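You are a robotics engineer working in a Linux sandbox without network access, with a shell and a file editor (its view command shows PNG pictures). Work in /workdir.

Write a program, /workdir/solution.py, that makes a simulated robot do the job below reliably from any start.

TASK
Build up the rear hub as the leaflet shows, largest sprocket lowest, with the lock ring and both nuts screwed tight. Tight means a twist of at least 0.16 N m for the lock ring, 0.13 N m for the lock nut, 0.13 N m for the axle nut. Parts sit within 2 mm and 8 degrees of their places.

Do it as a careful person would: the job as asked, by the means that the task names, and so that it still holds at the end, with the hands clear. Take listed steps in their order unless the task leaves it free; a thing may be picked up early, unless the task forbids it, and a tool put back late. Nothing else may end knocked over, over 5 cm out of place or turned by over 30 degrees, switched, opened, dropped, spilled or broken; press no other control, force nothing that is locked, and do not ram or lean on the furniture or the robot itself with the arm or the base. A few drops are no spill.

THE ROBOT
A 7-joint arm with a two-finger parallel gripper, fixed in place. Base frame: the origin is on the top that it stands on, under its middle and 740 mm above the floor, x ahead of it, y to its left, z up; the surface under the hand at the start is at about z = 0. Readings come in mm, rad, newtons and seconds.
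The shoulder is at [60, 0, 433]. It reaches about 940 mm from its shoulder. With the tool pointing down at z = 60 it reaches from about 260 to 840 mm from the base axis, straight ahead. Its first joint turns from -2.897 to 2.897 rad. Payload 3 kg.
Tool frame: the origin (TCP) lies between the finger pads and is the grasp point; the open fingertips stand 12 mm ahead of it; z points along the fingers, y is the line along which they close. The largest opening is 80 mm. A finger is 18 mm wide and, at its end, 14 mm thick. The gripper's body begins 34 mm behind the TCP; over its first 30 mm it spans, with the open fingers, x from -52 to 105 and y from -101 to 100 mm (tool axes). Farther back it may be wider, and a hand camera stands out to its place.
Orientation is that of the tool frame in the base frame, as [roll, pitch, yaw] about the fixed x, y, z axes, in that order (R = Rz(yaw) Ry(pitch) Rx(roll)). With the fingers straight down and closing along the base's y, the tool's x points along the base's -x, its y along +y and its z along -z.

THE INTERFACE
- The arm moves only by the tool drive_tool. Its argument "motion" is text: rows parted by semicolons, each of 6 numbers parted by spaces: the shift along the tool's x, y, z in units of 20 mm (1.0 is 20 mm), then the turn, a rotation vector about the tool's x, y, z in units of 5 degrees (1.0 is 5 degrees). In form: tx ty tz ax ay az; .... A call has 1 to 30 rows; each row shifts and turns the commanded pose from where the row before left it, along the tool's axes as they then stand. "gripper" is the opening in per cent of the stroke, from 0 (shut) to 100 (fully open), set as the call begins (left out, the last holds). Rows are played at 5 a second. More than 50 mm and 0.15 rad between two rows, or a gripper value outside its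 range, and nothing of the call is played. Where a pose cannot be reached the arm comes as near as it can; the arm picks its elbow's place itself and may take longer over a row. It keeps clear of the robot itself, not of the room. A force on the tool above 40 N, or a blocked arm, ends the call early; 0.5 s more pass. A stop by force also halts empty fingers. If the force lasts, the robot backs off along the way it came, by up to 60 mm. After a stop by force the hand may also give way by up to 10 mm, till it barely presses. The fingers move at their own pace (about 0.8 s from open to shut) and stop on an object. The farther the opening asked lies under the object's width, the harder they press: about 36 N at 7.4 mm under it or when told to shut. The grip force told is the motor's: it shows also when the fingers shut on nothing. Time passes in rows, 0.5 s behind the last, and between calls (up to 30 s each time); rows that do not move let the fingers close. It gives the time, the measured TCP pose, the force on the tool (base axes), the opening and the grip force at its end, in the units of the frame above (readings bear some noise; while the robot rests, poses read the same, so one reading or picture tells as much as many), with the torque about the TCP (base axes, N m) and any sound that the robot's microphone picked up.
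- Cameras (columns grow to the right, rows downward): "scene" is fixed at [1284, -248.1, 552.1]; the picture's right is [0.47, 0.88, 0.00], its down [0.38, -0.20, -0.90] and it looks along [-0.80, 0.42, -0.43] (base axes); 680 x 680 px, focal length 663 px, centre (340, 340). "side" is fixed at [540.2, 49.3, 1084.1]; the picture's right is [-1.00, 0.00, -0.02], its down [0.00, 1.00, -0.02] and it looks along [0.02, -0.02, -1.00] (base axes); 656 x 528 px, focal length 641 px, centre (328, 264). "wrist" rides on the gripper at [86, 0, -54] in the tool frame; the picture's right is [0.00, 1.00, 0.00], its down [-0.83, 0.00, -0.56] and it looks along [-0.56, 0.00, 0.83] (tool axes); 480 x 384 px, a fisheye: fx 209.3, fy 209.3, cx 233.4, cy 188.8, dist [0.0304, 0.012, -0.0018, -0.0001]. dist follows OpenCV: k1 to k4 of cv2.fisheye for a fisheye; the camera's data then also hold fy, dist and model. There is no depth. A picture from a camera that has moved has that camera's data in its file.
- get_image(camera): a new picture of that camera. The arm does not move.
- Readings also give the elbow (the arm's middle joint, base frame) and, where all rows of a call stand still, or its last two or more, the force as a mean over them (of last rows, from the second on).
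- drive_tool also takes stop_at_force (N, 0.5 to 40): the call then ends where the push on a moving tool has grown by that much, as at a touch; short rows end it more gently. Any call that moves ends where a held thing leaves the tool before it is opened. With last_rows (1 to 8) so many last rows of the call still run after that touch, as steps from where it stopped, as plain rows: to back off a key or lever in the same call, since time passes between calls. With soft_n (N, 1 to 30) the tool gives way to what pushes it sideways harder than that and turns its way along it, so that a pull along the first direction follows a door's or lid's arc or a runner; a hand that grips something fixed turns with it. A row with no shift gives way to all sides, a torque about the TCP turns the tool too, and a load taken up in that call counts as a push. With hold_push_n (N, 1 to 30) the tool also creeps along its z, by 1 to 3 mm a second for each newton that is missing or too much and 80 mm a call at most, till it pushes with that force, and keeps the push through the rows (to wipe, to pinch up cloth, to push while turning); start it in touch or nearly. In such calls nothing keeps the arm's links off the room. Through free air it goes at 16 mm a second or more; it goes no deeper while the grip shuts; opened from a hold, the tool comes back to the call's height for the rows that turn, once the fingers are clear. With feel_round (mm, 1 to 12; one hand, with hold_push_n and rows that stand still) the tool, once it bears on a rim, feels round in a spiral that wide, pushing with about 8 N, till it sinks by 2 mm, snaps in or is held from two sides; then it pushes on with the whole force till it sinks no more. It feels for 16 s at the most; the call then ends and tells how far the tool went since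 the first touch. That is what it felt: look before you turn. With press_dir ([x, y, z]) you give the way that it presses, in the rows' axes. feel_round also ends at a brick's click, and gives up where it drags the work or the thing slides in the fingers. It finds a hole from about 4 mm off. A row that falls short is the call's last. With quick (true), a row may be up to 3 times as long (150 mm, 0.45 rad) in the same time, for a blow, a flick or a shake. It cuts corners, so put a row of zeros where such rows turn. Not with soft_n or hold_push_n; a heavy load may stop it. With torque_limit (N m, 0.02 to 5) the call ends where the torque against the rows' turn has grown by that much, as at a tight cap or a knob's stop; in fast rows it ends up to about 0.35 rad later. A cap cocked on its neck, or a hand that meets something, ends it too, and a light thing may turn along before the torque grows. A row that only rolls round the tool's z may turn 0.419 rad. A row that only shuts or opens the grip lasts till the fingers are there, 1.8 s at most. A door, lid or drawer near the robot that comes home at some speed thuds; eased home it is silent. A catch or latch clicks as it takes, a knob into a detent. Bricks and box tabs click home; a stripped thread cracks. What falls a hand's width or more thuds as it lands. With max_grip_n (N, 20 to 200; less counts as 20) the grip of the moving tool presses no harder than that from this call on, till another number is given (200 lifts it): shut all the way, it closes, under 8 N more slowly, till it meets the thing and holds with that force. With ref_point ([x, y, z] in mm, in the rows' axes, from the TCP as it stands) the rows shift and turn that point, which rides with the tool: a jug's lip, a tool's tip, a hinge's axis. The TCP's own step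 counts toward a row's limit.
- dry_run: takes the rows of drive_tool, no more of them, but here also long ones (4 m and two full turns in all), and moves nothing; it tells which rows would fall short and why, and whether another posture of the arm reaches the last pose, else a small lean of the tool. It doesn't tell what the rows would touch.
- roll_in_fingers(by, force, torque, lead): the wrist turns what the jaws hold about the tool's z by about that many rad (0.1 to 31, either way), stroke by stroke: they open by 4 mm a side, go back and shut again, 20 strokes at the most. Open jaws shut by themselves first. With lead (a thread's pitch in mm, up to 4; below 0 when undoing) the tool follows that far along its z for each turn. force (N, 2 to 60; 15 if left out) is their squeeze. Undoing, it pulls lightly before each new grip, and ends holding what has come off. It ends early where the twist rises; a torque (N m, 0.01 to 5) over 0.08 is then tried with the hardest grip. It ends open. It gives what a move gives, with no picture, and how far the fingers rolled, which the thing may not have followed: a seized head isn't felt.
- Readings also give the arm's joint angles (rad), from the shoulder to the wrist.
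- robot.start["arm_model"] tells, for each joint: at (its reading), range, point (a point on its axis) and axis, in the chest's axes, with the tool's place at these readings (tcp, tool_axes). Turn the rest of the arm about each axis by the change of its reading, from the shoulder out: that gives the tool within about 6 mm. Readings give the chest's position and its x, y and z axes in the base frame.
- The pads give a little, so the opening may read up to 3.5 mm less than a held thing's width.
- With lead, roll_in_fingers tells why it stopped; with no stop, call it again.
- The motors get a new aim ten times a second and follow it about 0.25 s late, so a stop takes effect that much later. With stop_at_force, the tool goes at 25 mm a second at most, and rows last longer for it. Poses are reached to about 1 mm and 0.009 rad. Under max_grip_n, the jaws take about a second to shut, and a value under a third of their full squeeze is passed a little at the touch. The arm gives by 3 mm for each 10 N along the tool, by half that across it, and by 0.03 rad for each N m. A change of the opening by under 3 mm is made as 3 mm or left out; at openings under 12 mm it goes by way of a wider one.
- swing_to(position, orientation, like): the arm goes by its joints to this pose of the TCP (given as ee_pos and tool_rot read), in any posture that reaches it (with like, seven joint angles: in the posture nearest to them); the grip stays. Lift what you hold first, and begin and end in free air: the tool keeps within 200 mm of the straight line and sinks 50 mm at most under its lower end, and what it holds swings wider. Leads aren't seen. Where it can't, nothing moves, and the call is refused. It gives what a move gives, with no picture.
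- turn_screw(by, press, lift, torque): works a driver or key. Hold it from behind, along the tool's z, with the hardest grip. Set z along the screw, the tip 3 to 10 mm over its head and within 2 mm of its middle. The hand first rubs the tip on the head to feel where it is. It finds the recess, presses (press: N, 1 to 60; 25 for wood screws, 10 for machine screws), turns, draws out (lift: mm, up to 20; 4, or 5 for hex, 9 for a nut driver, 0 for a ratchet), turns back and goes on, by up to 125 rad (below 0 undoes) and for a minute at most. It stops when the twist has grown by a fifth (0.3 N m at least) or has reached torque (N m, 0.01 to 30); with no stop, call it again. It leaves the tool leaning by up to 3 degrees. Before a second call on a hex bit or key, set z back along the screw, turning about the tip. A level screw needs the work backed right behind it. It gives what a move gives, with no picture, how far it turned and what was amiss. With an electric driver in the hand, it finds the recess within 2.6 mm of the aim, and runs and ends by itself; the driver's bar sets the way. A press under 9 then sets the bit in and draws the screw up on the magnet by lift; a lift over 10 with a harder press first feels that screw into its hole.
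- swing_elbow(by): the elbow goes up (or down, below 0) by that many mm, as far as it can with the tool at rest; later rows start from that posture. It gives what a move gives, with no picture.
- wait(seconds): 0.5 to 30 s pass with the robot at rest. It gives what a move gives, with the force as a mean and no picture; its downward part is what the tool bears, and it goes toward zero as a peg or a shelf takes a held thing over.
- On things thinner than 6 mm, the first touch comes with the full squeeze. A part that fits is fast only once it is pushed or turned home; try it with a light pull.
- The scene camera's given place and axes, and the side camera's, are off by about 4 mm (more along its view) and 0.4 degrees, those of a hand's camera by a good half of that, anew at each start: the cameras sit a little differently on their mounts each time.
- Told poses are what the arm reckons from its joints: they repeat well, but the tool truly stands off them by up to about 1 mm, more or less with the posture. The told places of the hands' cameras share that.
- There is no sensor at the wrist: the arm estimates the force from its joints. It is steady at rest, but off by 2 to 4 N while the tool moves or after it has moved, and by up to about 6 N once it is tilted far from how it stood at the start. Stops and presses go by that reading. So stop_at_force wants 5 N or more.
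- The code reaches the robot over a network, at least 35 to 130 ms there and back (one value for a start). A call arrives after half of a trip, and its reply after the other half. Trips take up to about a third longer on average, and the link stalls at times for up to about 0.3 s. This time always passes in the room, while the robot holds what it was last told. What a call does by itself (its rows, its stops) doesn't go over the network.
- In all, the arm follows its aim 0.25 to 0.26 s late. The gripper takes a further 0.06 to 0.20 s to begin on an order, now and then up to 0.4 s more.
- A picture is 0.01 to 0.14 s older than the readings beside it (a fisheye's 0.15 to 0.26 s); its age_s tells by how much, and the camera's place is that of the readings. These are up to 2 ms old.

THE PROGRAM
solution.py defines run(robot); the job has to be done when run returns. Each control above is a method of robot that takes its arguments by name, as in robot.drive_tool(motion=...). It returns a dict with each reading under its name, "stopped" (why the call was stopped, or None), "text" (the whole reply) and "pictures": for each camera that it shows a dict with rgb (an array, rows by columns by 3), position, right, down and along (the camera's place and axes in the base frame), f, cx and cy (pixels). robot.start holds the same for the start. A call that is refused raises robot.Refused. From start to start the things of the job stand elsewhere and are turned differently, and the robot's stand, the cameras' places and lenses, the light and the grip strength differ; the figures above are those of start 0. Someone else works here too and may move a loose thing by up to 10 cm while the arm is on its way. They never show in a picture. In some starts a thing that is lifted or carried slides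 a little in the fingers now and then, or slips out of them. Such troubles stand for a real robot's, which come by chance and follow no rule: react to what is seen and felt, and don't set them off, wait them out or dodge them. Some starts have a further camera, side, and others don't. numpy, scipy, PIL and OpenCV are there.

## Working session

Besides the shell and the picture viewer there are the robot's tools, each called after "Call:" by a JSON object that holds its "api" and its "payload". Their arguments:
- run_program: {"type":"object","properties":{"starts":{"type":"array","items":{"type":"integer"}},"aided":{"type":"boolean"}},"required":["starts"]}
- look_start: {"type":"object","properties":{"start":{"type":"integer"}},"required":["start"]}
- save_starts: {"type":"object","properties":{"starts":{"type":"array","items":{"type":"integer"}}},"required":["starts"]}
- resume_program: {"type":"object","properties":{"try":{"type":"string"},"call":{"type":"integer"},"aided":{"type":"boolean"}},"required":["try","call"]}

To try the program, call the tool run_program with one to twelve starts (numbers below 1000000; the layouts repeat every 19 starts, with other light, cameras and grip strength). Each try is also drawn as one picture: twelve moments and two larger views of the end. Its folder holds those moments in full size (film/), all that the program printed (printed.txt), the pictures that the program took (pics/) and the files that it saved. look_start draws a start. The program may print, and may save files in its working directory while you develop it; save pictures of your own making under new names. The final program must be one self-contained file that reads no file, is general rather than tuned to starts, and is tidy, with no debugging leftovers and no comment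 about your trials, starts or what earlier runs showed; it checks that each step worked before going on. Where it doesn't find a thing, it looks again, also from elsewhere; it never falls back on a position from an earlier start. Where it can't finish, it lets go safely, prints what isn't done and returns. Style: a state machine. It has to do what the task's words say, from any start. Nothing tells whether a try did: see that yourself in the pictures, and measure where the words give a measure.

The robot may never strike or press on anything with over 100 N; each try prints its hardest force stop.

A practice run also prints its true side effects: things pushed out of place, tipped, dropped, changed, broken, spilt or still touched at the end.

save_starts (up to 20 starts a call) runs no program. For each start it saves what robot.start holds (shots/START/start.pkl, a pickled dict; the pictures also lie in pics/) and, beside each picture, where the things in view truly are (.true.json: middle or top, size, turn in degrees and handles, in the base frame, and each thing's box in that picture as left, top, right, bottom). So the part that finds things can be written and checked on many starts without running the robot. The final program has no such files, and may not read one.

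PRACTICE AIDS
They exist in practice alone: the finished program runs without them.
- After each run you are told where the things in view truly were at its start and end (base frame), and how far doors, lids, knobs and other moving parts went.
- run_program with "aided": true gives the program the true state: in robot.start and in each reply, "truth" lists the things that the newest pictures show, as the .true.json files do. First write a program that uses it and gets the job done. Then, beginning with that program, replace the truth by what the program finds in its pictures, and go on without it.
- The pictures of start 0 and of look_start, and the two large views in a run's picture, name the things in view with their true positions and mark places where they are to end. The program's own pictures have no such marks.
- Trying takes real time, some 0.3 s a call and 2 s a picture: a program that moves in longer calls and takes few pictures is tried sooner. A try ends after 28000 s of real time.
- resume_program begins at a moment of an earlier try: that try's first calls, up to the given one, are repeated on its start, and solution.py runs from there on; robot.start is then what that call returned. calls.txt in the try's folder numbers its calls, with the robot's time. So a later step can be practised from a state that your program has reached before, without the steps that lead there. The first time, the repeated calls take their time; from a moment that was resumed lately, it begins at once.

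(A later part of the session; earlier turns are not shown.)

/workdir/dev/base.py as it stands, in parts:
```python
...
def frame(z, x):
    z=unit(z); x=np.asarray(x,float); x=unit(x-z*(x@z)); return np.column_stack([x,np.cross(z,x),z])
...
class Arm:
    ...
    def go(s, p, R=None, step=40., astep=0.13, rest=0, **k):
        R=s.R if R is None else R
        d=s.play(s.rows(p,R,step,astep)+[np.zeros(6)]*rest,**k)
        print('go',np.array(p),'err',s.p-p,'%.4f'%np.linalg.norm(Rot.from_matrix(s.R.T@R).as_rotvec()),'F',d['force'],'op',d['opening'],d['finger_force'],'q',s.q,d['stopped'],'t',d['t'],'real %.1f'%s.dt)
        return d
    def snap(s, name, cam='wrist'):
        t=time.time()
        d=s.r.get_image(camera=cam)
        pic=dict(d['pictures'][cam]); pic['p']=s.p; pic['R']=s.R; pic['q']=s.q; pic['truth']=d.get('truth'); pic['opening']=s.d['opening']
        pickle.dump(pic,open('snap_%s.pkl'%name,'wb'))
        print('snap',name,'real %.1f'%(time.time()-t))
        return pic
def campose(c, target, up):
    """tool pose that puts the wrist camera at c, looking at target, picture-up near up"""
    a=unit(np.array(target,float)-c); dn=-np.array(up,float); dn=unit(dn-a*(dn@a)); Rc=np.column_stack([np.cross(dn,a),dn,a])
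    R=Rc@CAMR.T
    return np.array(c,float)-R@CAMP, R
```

Call:
{"api": "run_program", "payload": {"starts": [0], "aided": true}}

```text
start 0: the program ran to its end; ended at 32 s after 37 calls; force stops 0; side effects: none; picture: runs/003_start0/film.png
truly, at the start (base frame, mm): spoke guard middle [345.0, 170.0, 71.0], turned 0.0 degrees; twenty-eight tooth sprocket middle [315.0, 120.0, 67.0], turned 0.0 degrees; sprocket spacer middle [630.0, 153.0, 27.0], turned 0.0 degrees; twenty-four tooth sprocket middle [380.0, 73.0, 59.0], turned 0.0 degrees; sprocket spacer middle [705.0, 153.0, 27.0], turned 0.0 degrees; twenty-one tooth sprocket middle [295.0, 33.0, 53.0], turned 0.0 degrees; sprocket spacer middle [780.0, 153.0, 27.0], turned 0.0 degrees; eighteen tooth sprocket middle [390.0, -3.0, 47.0], turned 0.0 degrees; sprocket spacer middle [630.0, 78.0, 27.0], turned 0.0 degrees; sixteen tooth sprocket middle [295.0, -35.0, 43.0], turned 0.0 degrees; sprocket spacer middle [705.0, 78.0, 27.0], turned 0.0 degrees; fourteen tooth sprocket middle [390.0, -70.0, 39.0], turned 0.0 degrees; sprocket spacer middle [780.0, 78.0, 27.0], turned 0.0 degrees; twelve tooth sprocket middle [305.0, -85.0, 35.0], turned 0.0 degrees; dust seal middle [678.0, -110.0, 11.0], turned -9.0 degrees; axle sleeve middle [723.0, -114.0, 10.0], turned 45.0 degrees
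truly, at the end (base frame, mm): spoke guard middle [345.0, 170.0, 71.0], turned 0.0 degrees; twenty-eight tooth sprocket middle [315.0, 120.0, 67.0], turned 0.0 degrees; sprocket spacer middle [630.0, 153.0, 27.0], turned 0.0 degrees; twenty-four tooth sprocket middle [380.0, 73.0, 59.0], turned 0.0 degrees; sprocket spacer middle [705.0, 153.0, 27.0], turned 0.0 degrees; twenty-one tooth sprocket middle [295.0, 33.0, 53.0], turned 0.0 degrees; sprocket spacer middle [780.0, 153.0, 27.0], turned 0.0 degrees; eighteen tooth sprocket middle [390.0, -3.0, 47.0], turned 0.0 degrees; sprocket spacer middle [630.0, 78.0, 27.0], turned 0.0 degrees; sixteen tooth sprocket middle [295.0, -35.0, 43.0], turned 0.0 degrees; sprocket spacer middle [705.0, 78.0, 27.0], turned 0.0 degrees; fourteen tooth sprocket middle [390.0, -70.0, 39.0], turned 0.0 degrees; sprocket spacer middle [780.0, 78.0, 27.0], turned 0.0 degrees; twelve tooth sprocket middle [305.0, -85.0, 35.0], turned 0.0 degrees; dust seal middle [678.0, -110.0, 11.0], turned -9.0 degrees; axle sleeve middle [723.0, -114.0, 10.0], turned 45.0 degrees
 0.62  0.06 -0.44  2.59  0.05  0.49  0.14] None t 5.9 real 0.5
snap d real 0.8
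[499.2, 75.0, 239.5]
[499.2, 75.0, 239.5]
[499.2, 75.0, 239.5]
go [540  75 280] err [0.1 0.1 0.4] 0.0078 F [-0.9, -0.7, 0.5] op 79.9 0.0 q [ 0.6   0.07 -0.45  2.43  0.04  0.65  0.12] None t 9.3 real 0.6
go [541.37  75.   236.82] err [ 0.53  0.6  -0.12] 0.0031 F [-0.2, -1.6, 0.2] op 79.9 0.1 q [ 0.53  0.48 -0.43  1.94  0.25  1.37 -0.05] None t 10.9 real 0.9
snap e real 1.2
go [541.33  75.   196.8 ] err [ 0.07 -0.3  -0.  ] 0.0045 F [0.3, -1.6, -0.3] op 79.9 0.1 q [ 0.51  0.56 -0.41  1.95  0.28  1.3  -0.07] None t 11.8 real 0.5
snap f real 0.7
snap f_scene real 1.2
go [500   0 350] err [-1.5  0.3 -0.7] 0.0080 F [-0.7, 0.8, -0.8] op 79.9 0.0 q [ 0.53 -0.25 -0.53  2.54 -0.17  0.82  0.13] None t 13.5 real 1.0
go [500 -20 300] err [-0.3  0.1  0.1] 0.0084 F [-0.6, -0.7, 1.5] op 79.9 0.1 q [ 0.73 -0.15 -0.79  2.57 -0.17  0.69 -1.49] None t 16.7 real 2.0
go [350 -60 200] err [0.3 0.4 0.2] 0.0110 F [1.0, -0.3, 1.7] op 79.9 0.0 q [ 0.48 -0.21 -0.86  3.02 -0.55  0.29 -1.4 ] None t 18.2 real 0.9
snap g real 1.7
go [ 350 -110  120] err [ 0.8  0.8 -0.3] 0.0067 F [0.5, 0.5, 0.3] op 79.9 0.0 q [ 0.11  0.32 -0.2   2.81  1.19  0.07 -2.84] None t 20.3 real 1.3
snap h real 0.9
go [ 450 -110  100] err [-0.8 -1.4 -0.2] 0.0068 F [-1.3, -0.3, 0.9] op 79.9 0.0 q [ 0.23  0.49 -0.33  2.56  0.93  0.18 -2.54] None t 21.6 real 0.9
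snap i real 1.0
go [ 620 -110   80] err [0.8 0.7 0.9] 0.0028 F [-1.0, -0.9, -0.1] op 79.9 0.1 q [ 0.31  0.8  -0.45  2.02  0.73  0.49 -2.26] None t 23.3 real 0.9
snap j real 0.9
go [ 700 -110   60] err [-0.3 -0.3 -0.3] 0.0032 F [-1.5, -0.6, 0.1] op 79.9 0.0 q [ 0.27  1.   -0.46  1.68  0.69  0.63 -2.15] None t 24.6 real 0.7
snap k real 0.9
go [700 -80 100] err [-0.1 -0.3  0. ] 0.0068 F [0.4, -1.6, 0.5] op 79.9 0.0 q [ 0.34  0.9  -0.48  1.75  0.65  0.65 -2.09] None t 25.7 real 0.6
snap l real 1.3
go [700  40 100] err [1.  0.7 0.5] 0.0104 F [-0.2, -1.2, 1.3] op 79.9 0.1 q [ 0.52  0.9  -0.48  1.76  0.63  0.65 -1.88] None t 27.1 real 0.8
snap m real 1.0
go [700   0 300] err [-0.5 -1.3 -0.3] 0.0042 F [-0.2, 0.1, 0.0] op 79.9 0.1 q [ 0.63  0.53 -0.71  1.83  0.42  0.94 -1.84] None t 29.1 real 1.3
go [700 100 300] err [0.3 0.7 0.4] 0.0030 F [-1.0, -1.8, -1.3] op 79.9 0.0 q [ 0.42  0.5  -0.44  1.8   0.88  1.07 -2.06] None t 30.7 real 1.3
snap n real 0.9
go [600   0 350] err [-0.6  0.5 -0.5] 0.0046 F [0.4, -0.2, 1.3] op 79.9 0.1 q [ 0.72  0.1  -0.72  2.2   0.09  0.87 -1.63] None t 32.4 real 1.1
```

```bash
cd /workdir; ls runs/003_start0 runs/003_start0/* | head -80; cut -c1-600 runs/003_start0/printed.txt | head -40; head -5 runs/003_start0/calls.txt
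```

```text
runs/003_start0/calls.txt
runs/003_start0/film.png
runs/003_start0/printed.txt
runs/003_start0/snap_a.pkl
runs/003_start0/snap_b.pkl
runs/003_start0/snap_c.pkl
runs/003_start0/snap_d.pkl
runs/003_start0/snap_e.pkl
runs/003_start0/snap_f.pkl
runs/003_start0/snap_f_scene.pkl
runs/003_start0/snap_g.pkl
runs/003_start0/snap_h.pkl
runs/003_start0/snap_i.pkl
runs/003_start0/snap_j.pkl
runs/003_start0/snap_k.pkl
runs/003_start0/snap_l.pkl
runs/003_start0/snap_m.pkl
runs/003_start0/snap_n.pkl
runs/003_start0/solution.py

runs/003_start0:
calls.txt
film
film.png
pics
printed.txt
snap_a.pkl
snap_b.pkl
snap_c.pkl
snap_d.pkl
snap_e.pkl
snap_f.pkl
snap_f_scene.pkl
snap_g.pkl
snap_h.pkl
snap_i.pkl
snap_j.pkl
snap_k.pkl
snap_l.pkl
snap_m.pkl
snap_n.pkl
solution.py

runs/003_start0/film:
00_0s.png
01_5s.png
02_5s.png
03_11s.png
04_12s.png
05_12s.png
06_18s.png
07_18s.png
08_23s.png
09_29s.png
10_29s.png
11_32s.png

runs/003_start0/pics:
000_scene.json
000_scene.png
000_side.json
000_side.png
000_wrist.json
000_wrist.png
002_wrist.json
002_wrist.png
004_wrist.json
004_wrist.png
007_wrist.json
007_wrist.png
009_wrist.json
009_wrist.png
016_wrist.json
016_wrist.png
018_wrist.json
018_wrist.png
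019_scene.json
019_scene.png
024_wrist.json
024_wrist.png
/workdir/runs/003_start0 ['.link', 'solution.py', 'printed.txt', 'pics']
[{'name': 'spoke guard', 'centre': [345.0, 170.0, 71.0], 'size': [124.0, 124.0, 2.0], 'yaw': 0.0, 'tilt': 90, 'foot_top_z': [4.0, 138.0]}, {'name': 'twenty-eight tooth sprocket', 'centre': [315.0, 120.0, 67.0], 'size': [117.0, 117.0, 2.0], 'yaw': 0.0, 'tilt': 90, 'foot_top_z': [4.0, 130.0]}, {'name': 'sprocket spacer', 'centre': [630.0, 153.0, 27.0], 'size': [41.0, 41.0, 3.0], 'yaw': 0.0, 'tilt': 0, 'foot_top_z': [25.0, 28.0]}, {'name': 'twenty-four tooth sprocket', 'centre': [380.0, 73.0, 59.0], 'size': [100.0, 100.0, 2.0], 'yaw': 0.0, 'tilt': 90, 'foot_top_z': [5.0, 113.0]}, {'name': 'sprock
go [450 100 380] err [-0.5 -0.1 -0.1] 0.0030 F [-2.0, 1.2, 0.3] op 79.9 0.1 q [ 0.61 -0.4  -0.36  2.61 -0.17  0.92  0.38] None t 2.5 real 1.4
dict_keys(['stopped', 'text', 't', 'ee_pos', 'tool_rot', 'force', 'wrist_torque', 'opening', 'finger_force', 'joint angles', 'elbow', "joints allow a turn about the tool's z of", 'chest position', 'chest axes', 'truth', 'pictures']) t: 2.5
ee_pos: [449.5, 99.9, 379.9]
tool_rot: [3.14, 0.002, -3.14]
force: [-2.0, 1.2, 0.3]
wrist_torque: [-0.21, -0.06, 0.07]
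opening: 79.9
finger_force: 0.1
joint angles: [0.614, -0.403, -0.36, 2.606, -0.173, 0.92, 0.384]
elbow: [32.9, -54.0, 753.9]
joints allow a turn about the tool's z of: [1.92, -4.712]
chest position: [-0.1, 0.1, 432.9]
chest axes: [[1.0, -0.0001, 0.0], [0.0001, 1.0, 0.0], [0.0, 0.0, 1.0]] dict_keys([])
snap a real 0.9
go [400  75 300] err [0.2 0.1 0. ] 0.0038 F [0.5, -1.0, 2.4] op 79.9 0.0 q [ 0.55 -0.41 -0.38  2.85 -0.24  0.68  0.38] None t 3.8 real 0.7
snap b real 0.8
go [500  75 260] err [ 0.1 -0.4 -0.2] 0.0126 F [-1.7, -1.4, 0.7] op 79.9 0.0 q [ 0.62  0.01 -0.45  2.57  0.01  0.58  0.17] None t 5.0 real 0.7
snap c real 1.2
go [500  75 240] err [-0.5  0.1  0.4] 0.0119 F [-0.2, -0.9, 0.6] op 79.9 0.0 q [ 0.62  0.06 -0.44  2.59  0.05  0.49  0.14] None t 5.9 real 0.5
snap d real 0.8
[499.2, 75.0, 239.5]
[499.2, 75.0, 239.5]
[499.2, 75.0, 239.5]
go [540  75 280] err [0.1 0.1 0.4] 0.0078 F [-0.9, -0.7, 0.5] op 79.9 0.0 q [ 0.6   0.07 -0.45  2.43  0.04  0.65  0.12] None t 9.3 real 0.6
go [541.37  75.   236.82] err [ 0.53  0.6  -0.12] 0.0031 F [-0.2, -1.6, 0.2] op 79.9 0.1 q [ 0.53  0.48 -0.43  1.94  0.25  1.37 -0.05] None t 10.9 real 0.9
snap e real 1.2
go [541.33  75.   196.8 ] err [ 0.07 -0.3  -0.  ] 0.0045 F [0.3, -1.6, -0.3] op 79.9 0.1 q [ 0.51  0.56 -0.41  1.95  0.28  1.3  -0.07] None t 11.8 real 0.5
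snap f real 0.7
snap f_scene real 1.2
go [500   0 350] err [-1.5  0.3 -0.7] 0.0080 F [-0.7, 0.8, -0.8] op 79.9 0.0 q [ 0.53 -0.25 -0.53  2.54 -0.17  0.82  0.13] None t 13.5 real 1.0
go [500 -20 300] err [-0.3  0.1  0.1] 0.0084 F [-0.6, -0.7, 1.5] op 79.9 0.1 q [ 0.73 -0.15 -0.79  2.57 -0.17  0.69 -1.49] None t 16.7 real 2.0
go [350 -60 200] err [0.3 0.4 0.2] 0.0110 F [1.0, -0.3, 1.7] op 79.9 0.0 q [ 0.48 -0.21 -0.86  3.02 -0.55  0.29 -1.4 ] None t 18.2 real 0.9
snap g real 1.7
go [ 350 -110  120] err [ 0.8  0.8 -0.3] 0.0067 F [0.5, 0.5, 0.3] op 79.9 0.0 q [ 0.11  0.32 -0.2   2.81  1.19  0.07 -2.84] None t 20.3 real 1.3
snap h real 0.9
go [ 450 -110  100] err [-0.8 -1.4 -0.2] 0.0068 F [-1.3, -0.3, 0.9] op 79.9 0.0 q [ 0.23  0.49 -0.33  2.56  0.93  0.18 -2.54] None t 21.6 real 0.9
snap i real 1.0
go [ 620 -110   80] err [0.8 0.7 0.9] 0.0028 F [-1.0, -0.9, -0.1] op 79.9 0.1 q [ 0.31  0.8  -0.45  2.02  0.73  0.49 -2.26] None t 23.3 real 0.9
1 2.5 s drive_tool
2 2.6 s get_image
3 3.8 s drive_tool
4 3.9 s get_image
5 5.0 s drive_tool
```

```bash
cd /workdir; cat > dev/mont.py <<'EOF'
import sys,pickle,glob,cv2,numpy as np
def mont(imgs,out,cols=2,scale=2,labels=None):
    h=max(i.shape[0] for i in imgs); w=max(i.shape[1] for i in imgs)
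    H,W=int(h*scale),int(w*scale)
    rows=(len(imgs)+cols-1)//cols
    M=np.zeros((rows*H,cols*W,3),np.uint8)
    for k,im in enumerate(imgs):
        if im.ndim==2: im=np.dstack([im]*3)
        im=cv2.resize(np.clip(im,0,255).astype(np.uint8),None,fx=scale,fy=scale,interpolation=cv2.INTER_CUBIC if scale>=1 else cv2.INTER_AREA)
        if labels: cv2.putText(im,str(labels[k]),(5,20),0,0.6,(255,255,0),1)
        M[(k//cols)*H:(k//cols)*H+im.shape[0],(k%cols)*W:(k%cols)*W+im.shape[1]]=im[:H,:W]
    cv2.imwrite(out,M[...,::-1])
if __name__=='__main__':
    d=sys.argv[1]; names=sys.argv[2].split(',')
    cols=int(sys.argv[3]) if len(sys.argv)>3 else 2; sc=float(sys.argv[4]) if len(sys.argv)>4 else 2
    mont([pickle.load(open(f'{d}/snap_{n}.pkl','rb'))['rgb'] for n in names],'/workdir/v/m.png',cols,sc,names)
EOF
python3 dev/mont.py runs/003_start0 b,d,f,h; cp v/m.png v/m1.png; python3 dev/mont.py runs/003_start0 i,j,k,n
```

```text
(no output)
```

View /workdir/v/m1.png

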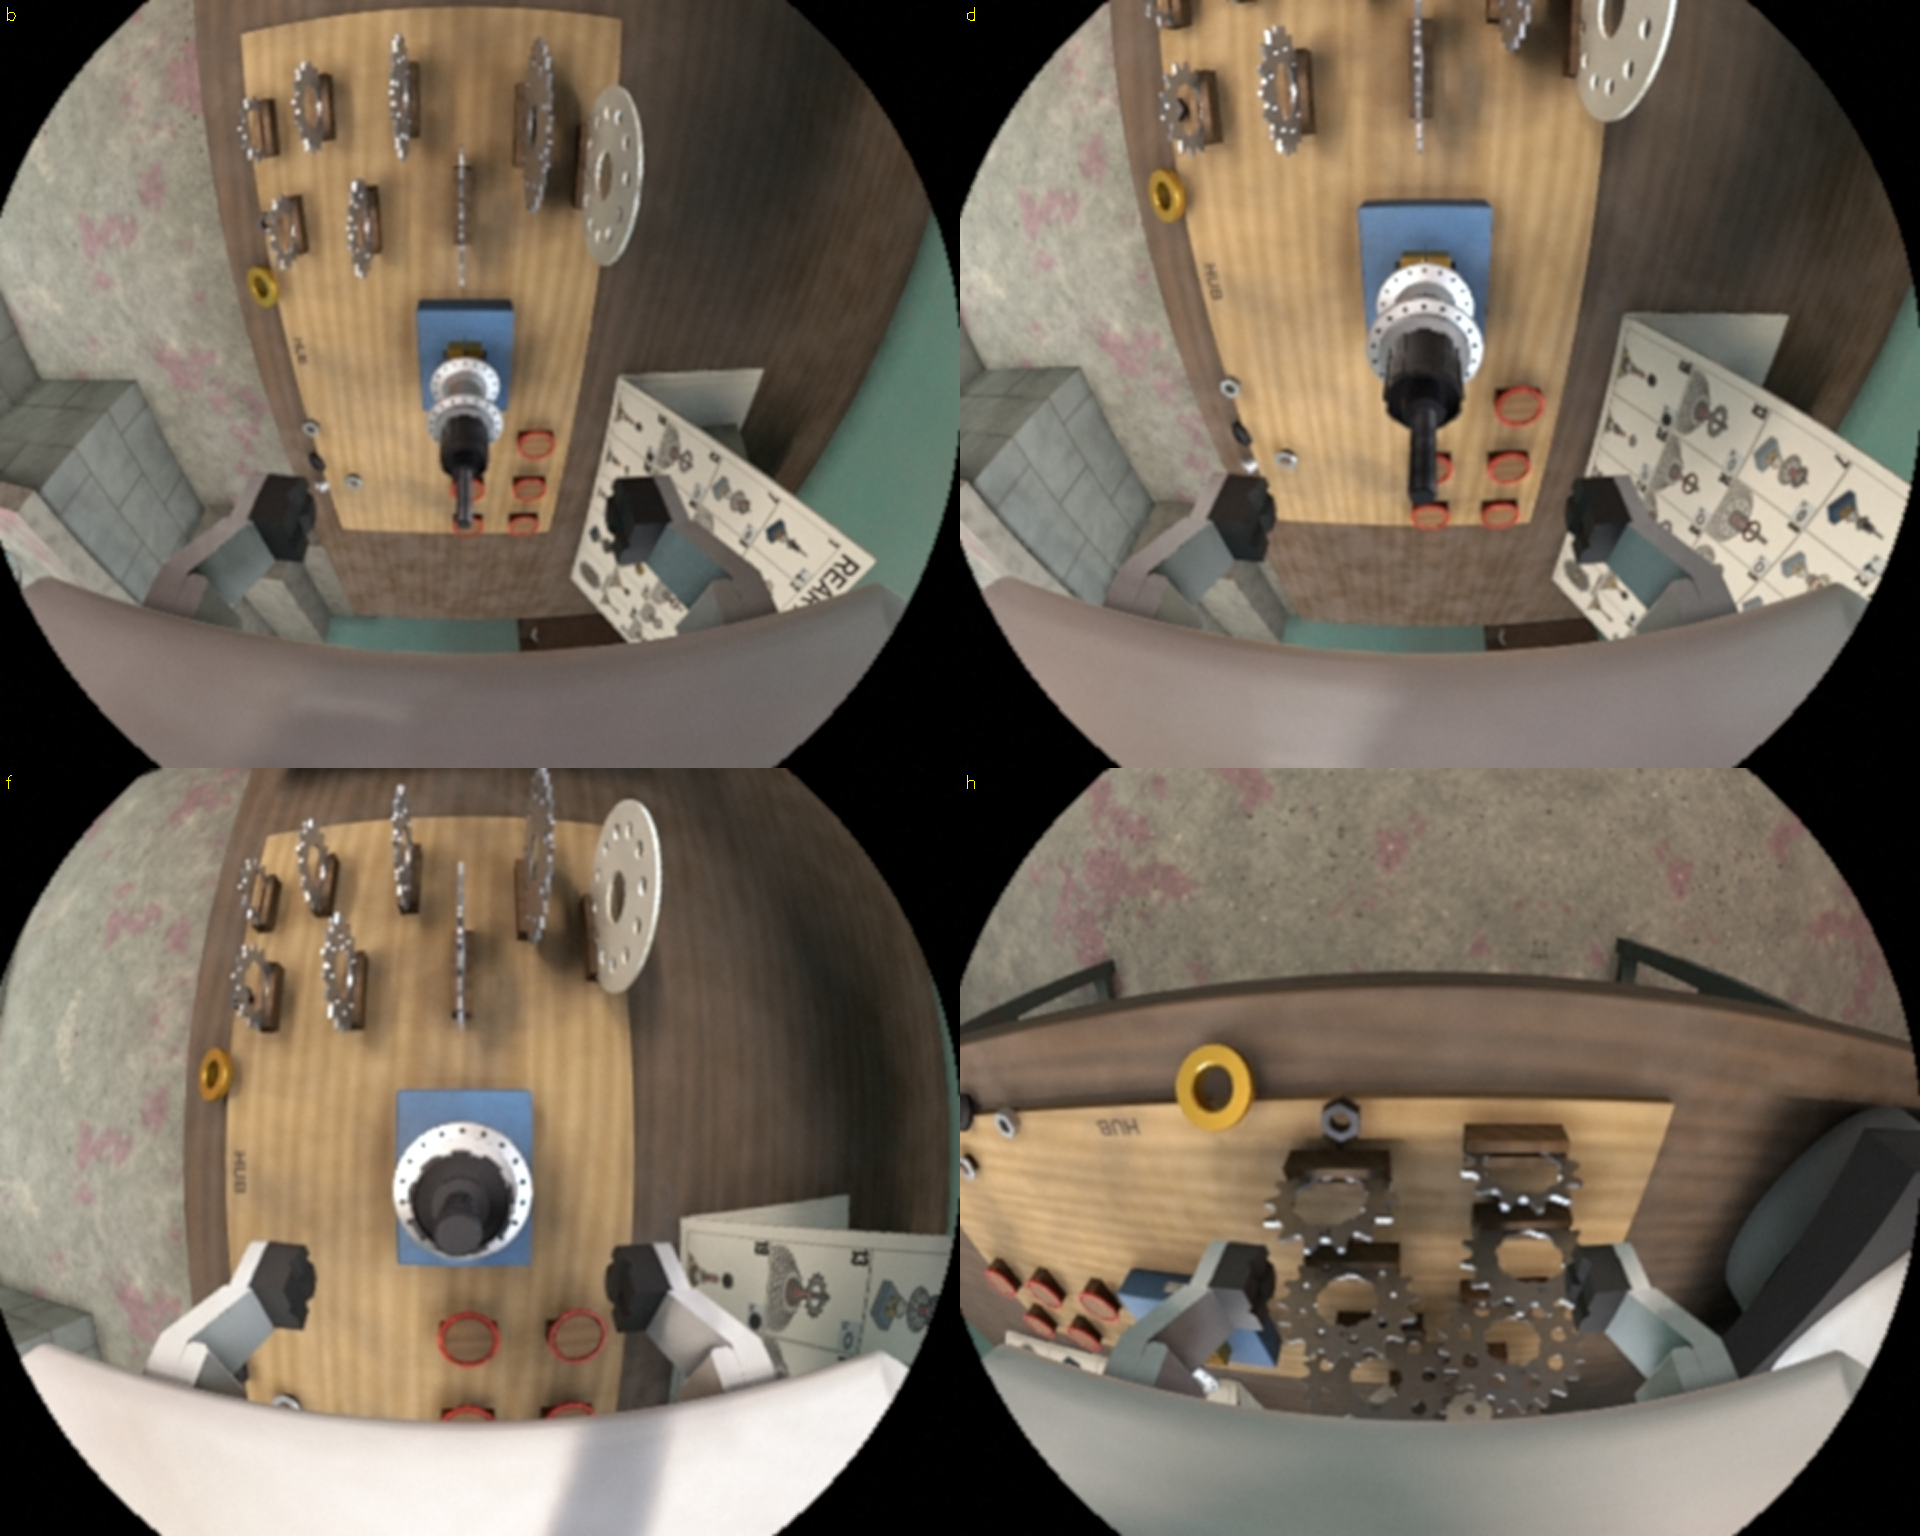

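View /workdir/v/m.png

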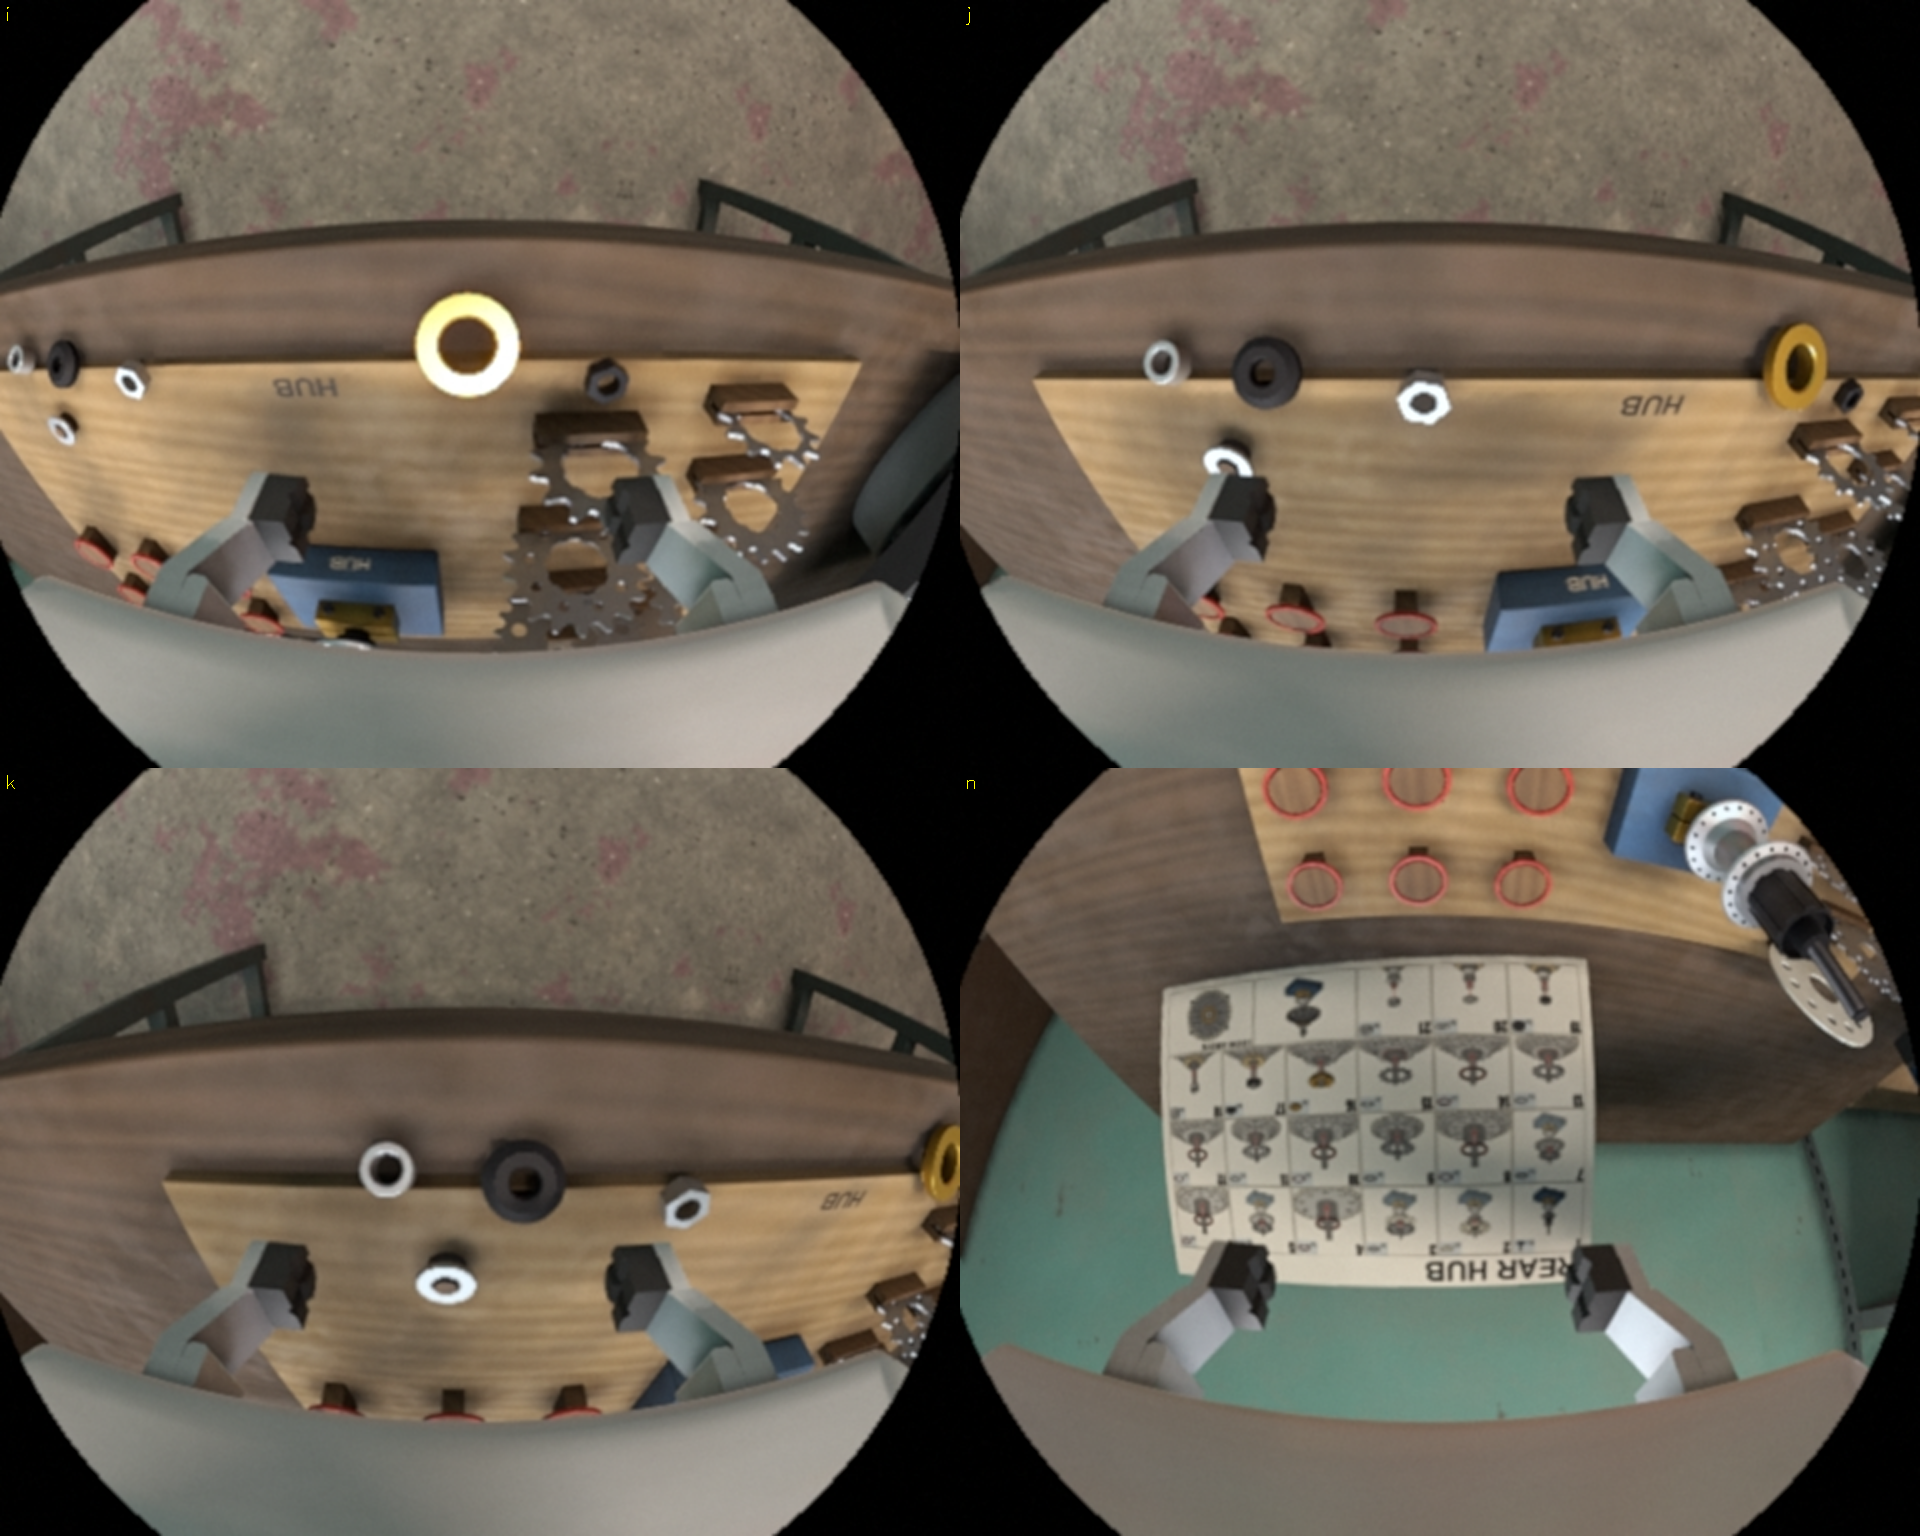

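```bash
cd /workdir; python3 -c "
import sys; sys.path.insert(0,'dev')
from mont import *
from PIL import Image
L=lambda f: np.array(Image.open(f).convert('RGB'))
a=L('shots/10/pics/000_scene.png')[430:660,60:380]
b=L('shots/18/pics/000_scene.png')[300:590,90:410]
c=L('runs/003_start0/pics/018_wrist.png')[160:260,180:280]
d=L('runs/003_start0/pics/009_wrist.png')[120:260,170:290]
g=lambda x,s: cv2.resize((255*(x/255.)**0.6).astype(np.uint8),None,fx=s,fy=s,interpolation=cv2.INTER_CUBIC)
mont([g(a,3),g(b,3),g(c,7),g(d,6)],'v/m.png',2,1)
"
```

```text
(no output)
```

View /workdir/v/m.png

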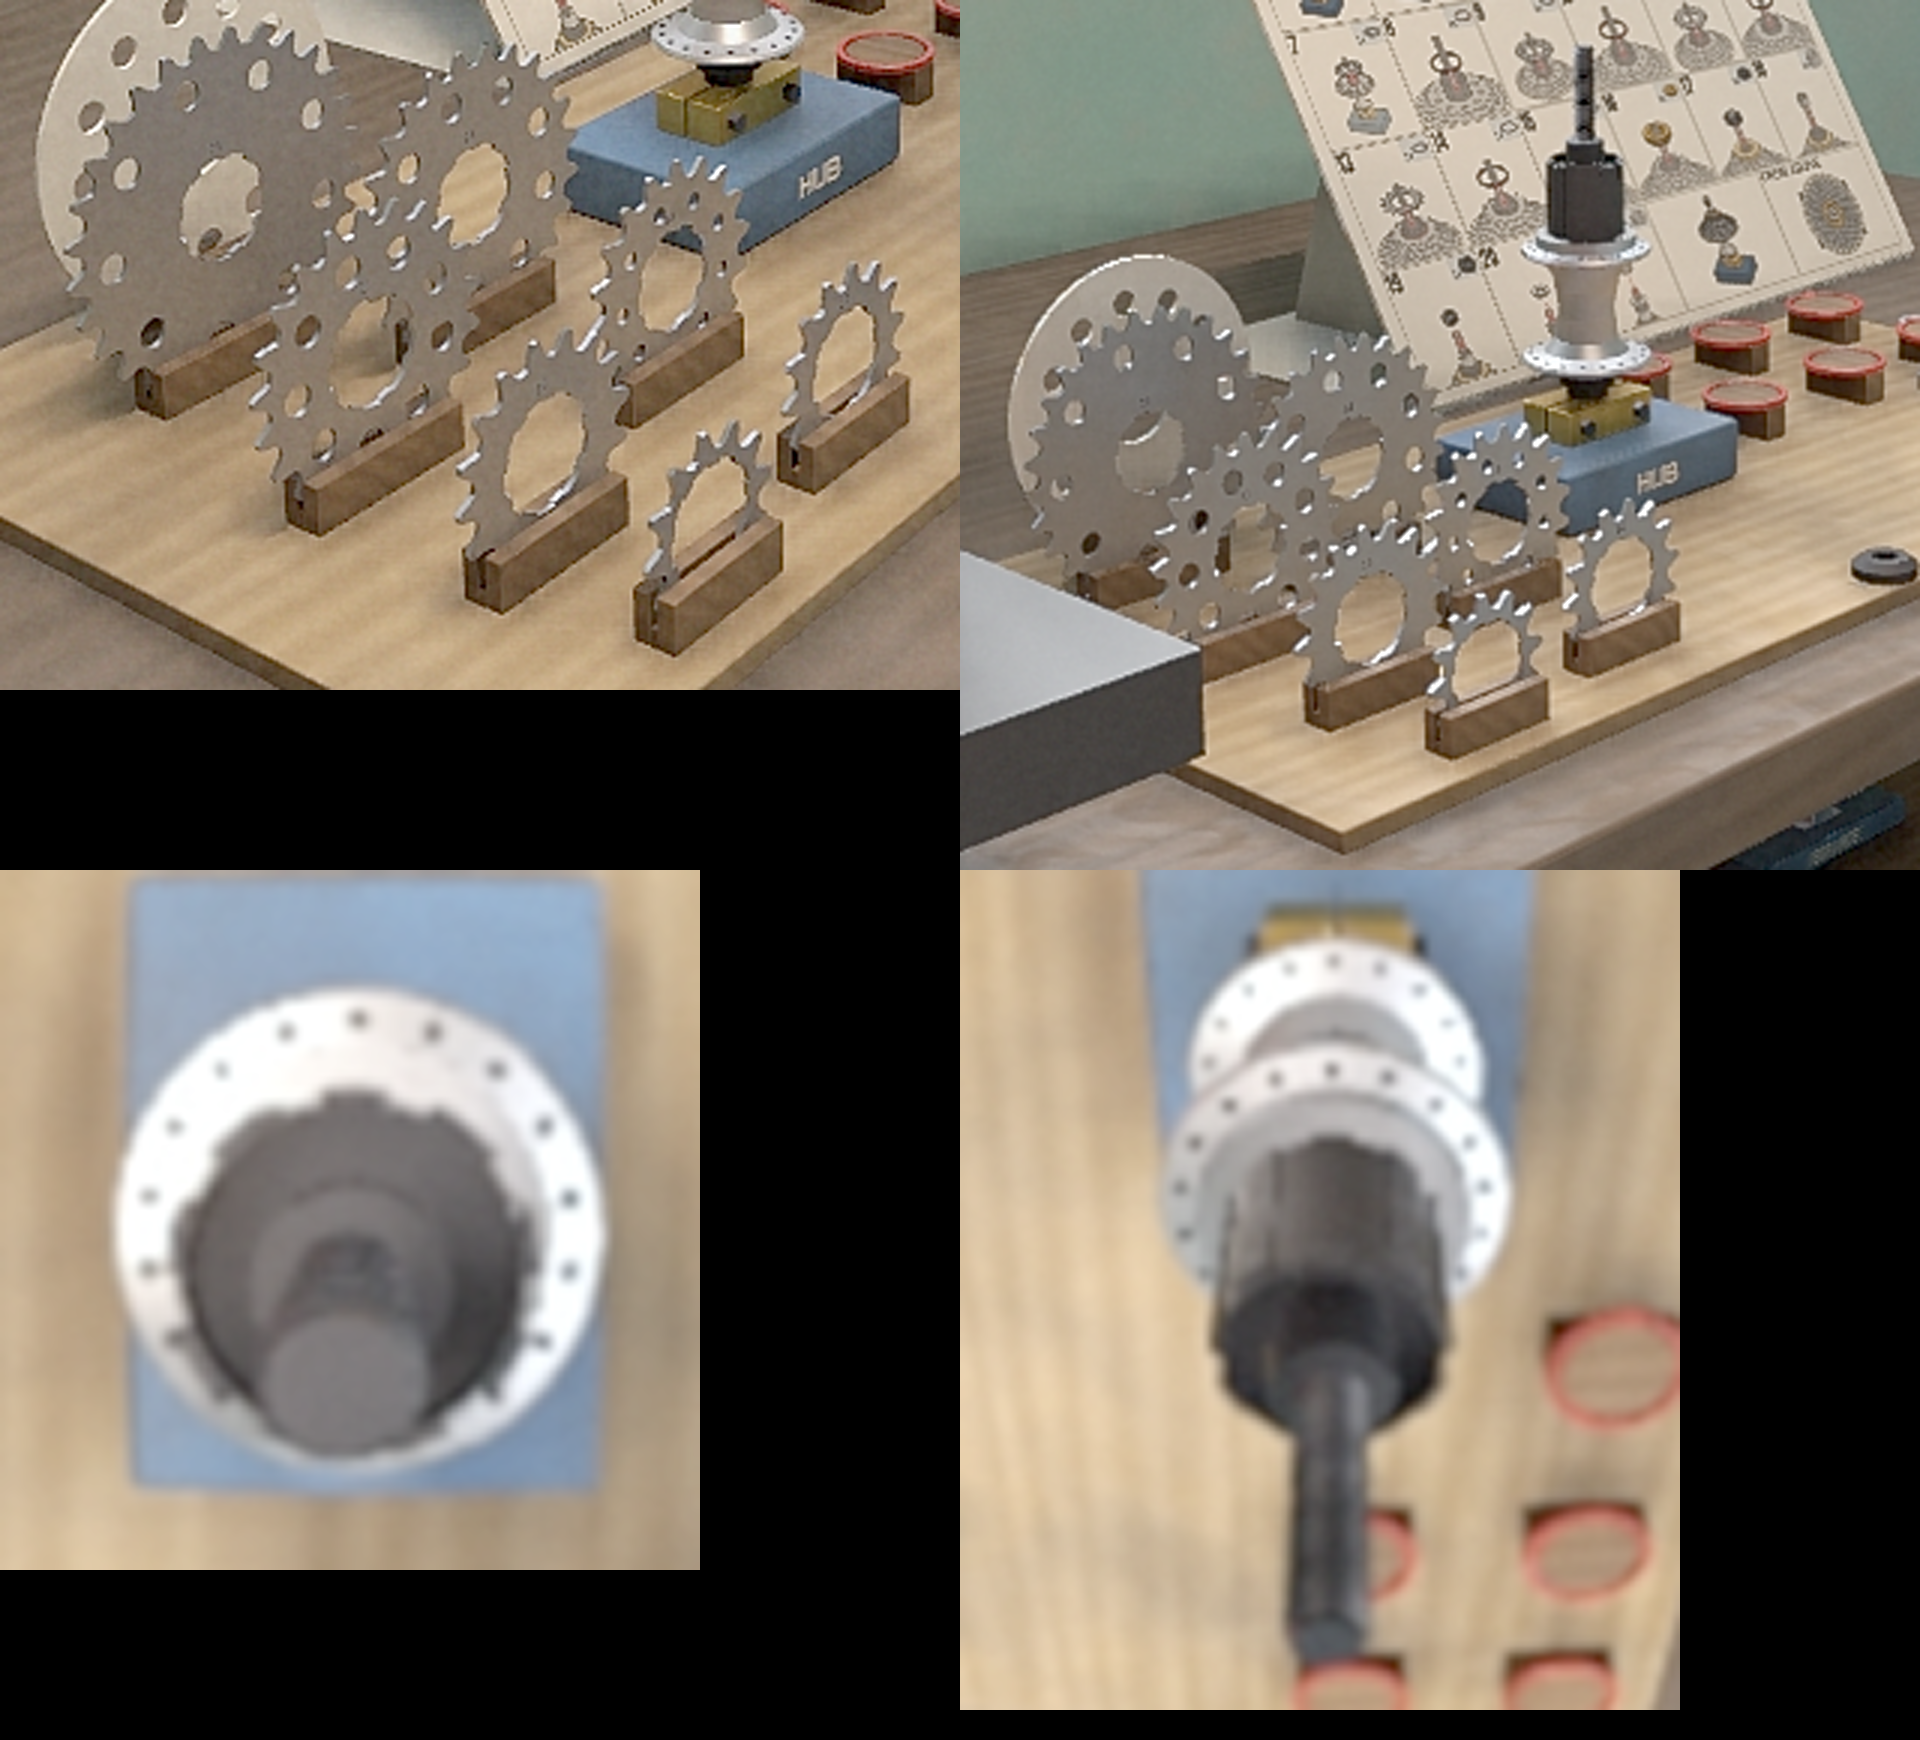

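```bash
cd /workdir; cat > dev/e2.py <<'EOF'
def run(robot):
    a=Arm(robot)
    D=frame([0,0,-1],[-1,0,0])
    E=frame([0,0,-1],[0,-1,0])
    a.go([500,0,380],D)
    a.go([500,0,380],E)
    for i,(c,t) in enumerate([([500,75,300],[500,80,0]),([500,75,260],[500,80,0]),([500,75,235],[500,70,0])]):
        p,R=campose(c,t,[0,-1,0]); a.go(p,R,rest=1); a.snap('top%d'%i)
    a.go([500,75,330],E)
    a.go([500,75,240],E,rest=1); a.snap('v240')
    a.go([500,75,215],E,rest=1); a.snap('v215')
    a.go([500,75,200],E,rest=1); a.snap('v200')
    a.go([500,75,260],E)
    # side views, camera below the hand
    a.go([560,-50,300],E)
    F=frame([0,1,-1],[0,-1,-1])
    a.go([500,20,230],F,rest=1); a.snap('s0')
    F=frame([0,.55,-1],[0,-1,0])
    a.go([500,70,170+60],F,rest=1); a.snap('s1')
    a.go([500,20,200],F,rest=1); a.snap('s2')
    a.go([500,20,160],F,rest=1); a.snap('s3')
    a.go([500,20,160],F,rest=1); a.snap('s3s','scene')
    a.go([500,-50,250],F)
    F=frame([0,.7,-1],[0,-1,0])
    a.go([390,-100,160],F)
    a.go([390,-100,90],F,rest=1); a.snap('p14')
    a.go([390,-100,160],F)
    a.go([390,-60,260],E)
    # touch the axle top with shut fingers
    a.go([500,75,260],E,gripper=0,rest=4); a.snap('shut')
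    a.go([500,75,190],E,step=4,stop_at_force=6); a.snap('touch')
    a.go([500,75,260],E)
    a.go([560,-30,260],E)
    a.go([560,-30,50],E)
    a.go([560,-30,10],E,step=3,stop_at_force=6);
    a.go([560,-30,260],E)
EOF
cat dev/base.py dev/e2.py > solution.py
```

```text
(no output)
```

Call:
{"api": "run_program", "payload": {"starts": [14], "aided": true}}

```text
start 14: the program ran to its end; ended at 44 s after 42 calls; force stops 0; side effects: none; picture: runs/004_start14/film.png
truly, at the start (base frame, mm): spoke guard middle [345.0, 170.0, 71.0], turned 0.0 degrees; twenty-eight tooth sprocket middle [315.0, 120.0, 67.0], turned 0.0 degrees; sprocket spacer middle [630.0, 153.0, 27.0], turned 0.0 degrees; twenty-four tooth sprocket middle [380.0, 73.0, 59.0], turned 0.0 degrees; sprocket spacer middle [705.0, 153.0, 27.0], turned 0.0 degrees; twenty-one tooth sprocket middle [295.0, 33.0, 53.0], turned 0.0 degrees; sprocket spacer middle [780.0, 153.0, 27.0], turned 0.0 degrees; eighteen tooth sprocket middle [390.0, -3.0, 47.0], turned 0.0 degrees; sprocket spacer middle [630.0, 78.0, 27.0], turned 0.0 degrees; sixteen tooth sprocket middle [295.0, -35.0, 43.0], turned 0.0 degrees; sprocket spacer middle [705.0, 78.0, 27.0], turned 0.0 degrees; fourteen tooth sprocket middle [390.0, -70.0, 39.0], turned 0.0 degrees; sprocket spacer middle [780.0, 78.0, 27.0], turned 0.0 degrees; twelve tooth sprocket middle [305.0, -85.0, 35.0], turned 0.0 degrees; dust seal middle [705.0, 0.0, 13.0], turned 0.0 degrees; axle sleeve middle [733.0, 40.0, 15.0], turned -22.0 degrees
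truly, at the end (base frame, mm): spoke guard middle [345.0, 170.0, 71.0], turned 0.0 degrees; twenty-eight tooth sprocket middle [315.0, 120.0, 67.0], turned 0.0 degrees; sprocket spacer middle [630.0, 153.0, 27.0], turned 0.0 degrees; twenty-four tooth sprocket middle [380.0, 73.0, 59.0], turned 0.0 degrees; sprocket spacer middle [705.0, 153.0, 27.0], turned 0.0 degrees; twenty-one tooth sprocket middle [295.0, 33.0, 53.0], turned 0.0 degrees; sprocket spacer middle [780.0, 153.0, 27.0], turned 0.0 degrees; eighteen tooth sprocket middle [390.0, -3.0, 47.0], turned 0.0 degrees; sprocket spacer middle [630.0, 78.0, 27.0], turned 0.0 degrees; sixteen tooth sprocket middle [295.0, -35.0, 43.0], turned 0.0 degrees; sprocket spacer middle [705.0, 78.0, 27.0], turned 0.0 degrees; fourteen tooth sprocket middle [390.0, -70.0, 39.0], turned 0.0 degrees; sprocket spacer middle [780.0, 78.0, 27.0], turned 0.0 degrees; twelve tooth sprocket middle [305.0, -85.0, 35.0], turned 0.0 degrees; dust seal middle [705.0, 0.0, 13.0], turned 0.0 degrees; axle sleeve middle [733.0, 40.0, 15.0], turned -22.0 degrees
-0.2 -0.9 -0.2] 0.0037 F [-0.4, 0.4, -1.7] op 80.1 0.0 q [ 0.04  0.21 -0.1   2.5   0.9   0.69 -2.41] None t 20.9 real 0.8
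snap s2 real 0.7
go [500  20 160] err [-0.1  0.3  0. ] 0.0037 F [1.2, -0.9, -0.2] op 80.1 0.0 q [ 0.08  0.32 -0.12  2.46  1.01  0.65 -2.52] None t 21.9 real 0.6
snap s3 real 0.9
go [500  20 160] err [-0.2  0.4  0. ] 0.0054 F [1.2, -1.2, -0.5] op 80.1 0.0 q [ 0.07  0.32 -0.12  2.46  1.02  0.65 -2.53] None t 22.9 real 0.5
snap s3s real 1.0
go [500 -50 250] err [-0.8 -0.8  0.8] 0.0039 F [-1.5, 0.2, -1.6] op 80.1 0.1 q [ 0.01  0.1  -0.25  2.47  0.7   0.84 -2.37] None t 24.1 real 0.8
go [ 390 -100  160] err [ 0.5  1.4 -1. ] 0.0055 F [-0.4, -1.0, 0.7] op 80.1 0.0 q [-0.15  0.24 -0.3   2.63  0.91  0.82 -2.84] None t 25.5 real 0.9
go [ 390 -100   90] err [ 0.2 -0.5  0.4] 0.0042 F [0.9, -0.4, 0.9] op 80.1 0.1 q [-0.16  0.48 -0.26  2.53  1.09  0.78 -3.02] None t 26.6 real 0.7
snap p14 real 1.0
go [ 390 -100  160] err [ 0.2  0.5 -0.3] 0.0031 F [-0.1, -1.6, -0.8] op 80.1 0.1 q [-0.13  0.24 -0.33  2.63  0.9   0.83 -2.83] None t 27.6 real 0.7
go [390 -60 260] err [-1.2  0.2 -0.1] 0.0059 F [-0.2, 0.7, 0.1] op 80.1 0.0 q [-0.13 -0.31 -0.05  2.93 -0.04  0.51 -1.73] None t 29.3 real 0.9
go [500  75 260] err [0.  0.2 0. ] 0.0024 F [-2.3, -0.7, -0.1] op 0.0 18.8 q [ 0.04  0.01  0.13  2.58 -0.    0.56 -1.4 ] None t 31.6 real 1.7
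snap shut real 0.9
go [500  75 190] err [ 0.   0.3 13.1] 0.0024 F [-2.4, 2.1, 0.4] op 0.0 18.5 q [ 0.04  0.16  0.12  2.58 -0.05  0.4  -1.37] stopped in row 16: the force on the tool changed by as much as was asked; the commanded pose now lies on the row's line, as far along as the tool got t 35.5 real 3.1
snap touch real 1.4
go [500  75 260] err [ 0.2 -0.4 -0.2] 0.0098 F [0.8, 1.6, -1.6] op 0.0 18.6 q [ 0.03  0.01  0.14  2.57 -0.    0.57 -1.4 ] None t 36.6 real 1.0
go [560 -30 260] err [ 0.7 -0.4  0. ] 0.0116 F [-2.5, 0.5, -1.7] op 0.0 18.4 q [-0.09  0.14  0.03  2.4   0.    0.6  -1.64] None t 38.0 real 0.8
go [560 -30  50] err [-1.  -0.9 -0.2] 0.0061 F [-1.4, 0.4, 0.6] op 0.0 19.2 q [-0.08  0.7   0.01  2.27 -0.06  0.17 -1.59] None t 39.8 real 1.1
go [560 -30  10] err [ 0.6 -2.  15.6] 0.0064 F [-3.8, 0.4, 0.4] op 0.0 17.9 q [-0.08  0.77  0.01  2.23 -0.07  0.14 -1.58] stopped in row 11: the arm was blocked (forearm on something outside); the commanded pose is now the measured one t 42.4 real 2.7
go [560 -30 260] err [0.1 1.  0.5] 0.0030 F [-1.6, 1.2, -1.3] op 0.0 18.9 q [-0.14  0.14  0.08  2.39 -0.02  0.61 -1.61] None t 44.1 real 2.1
```

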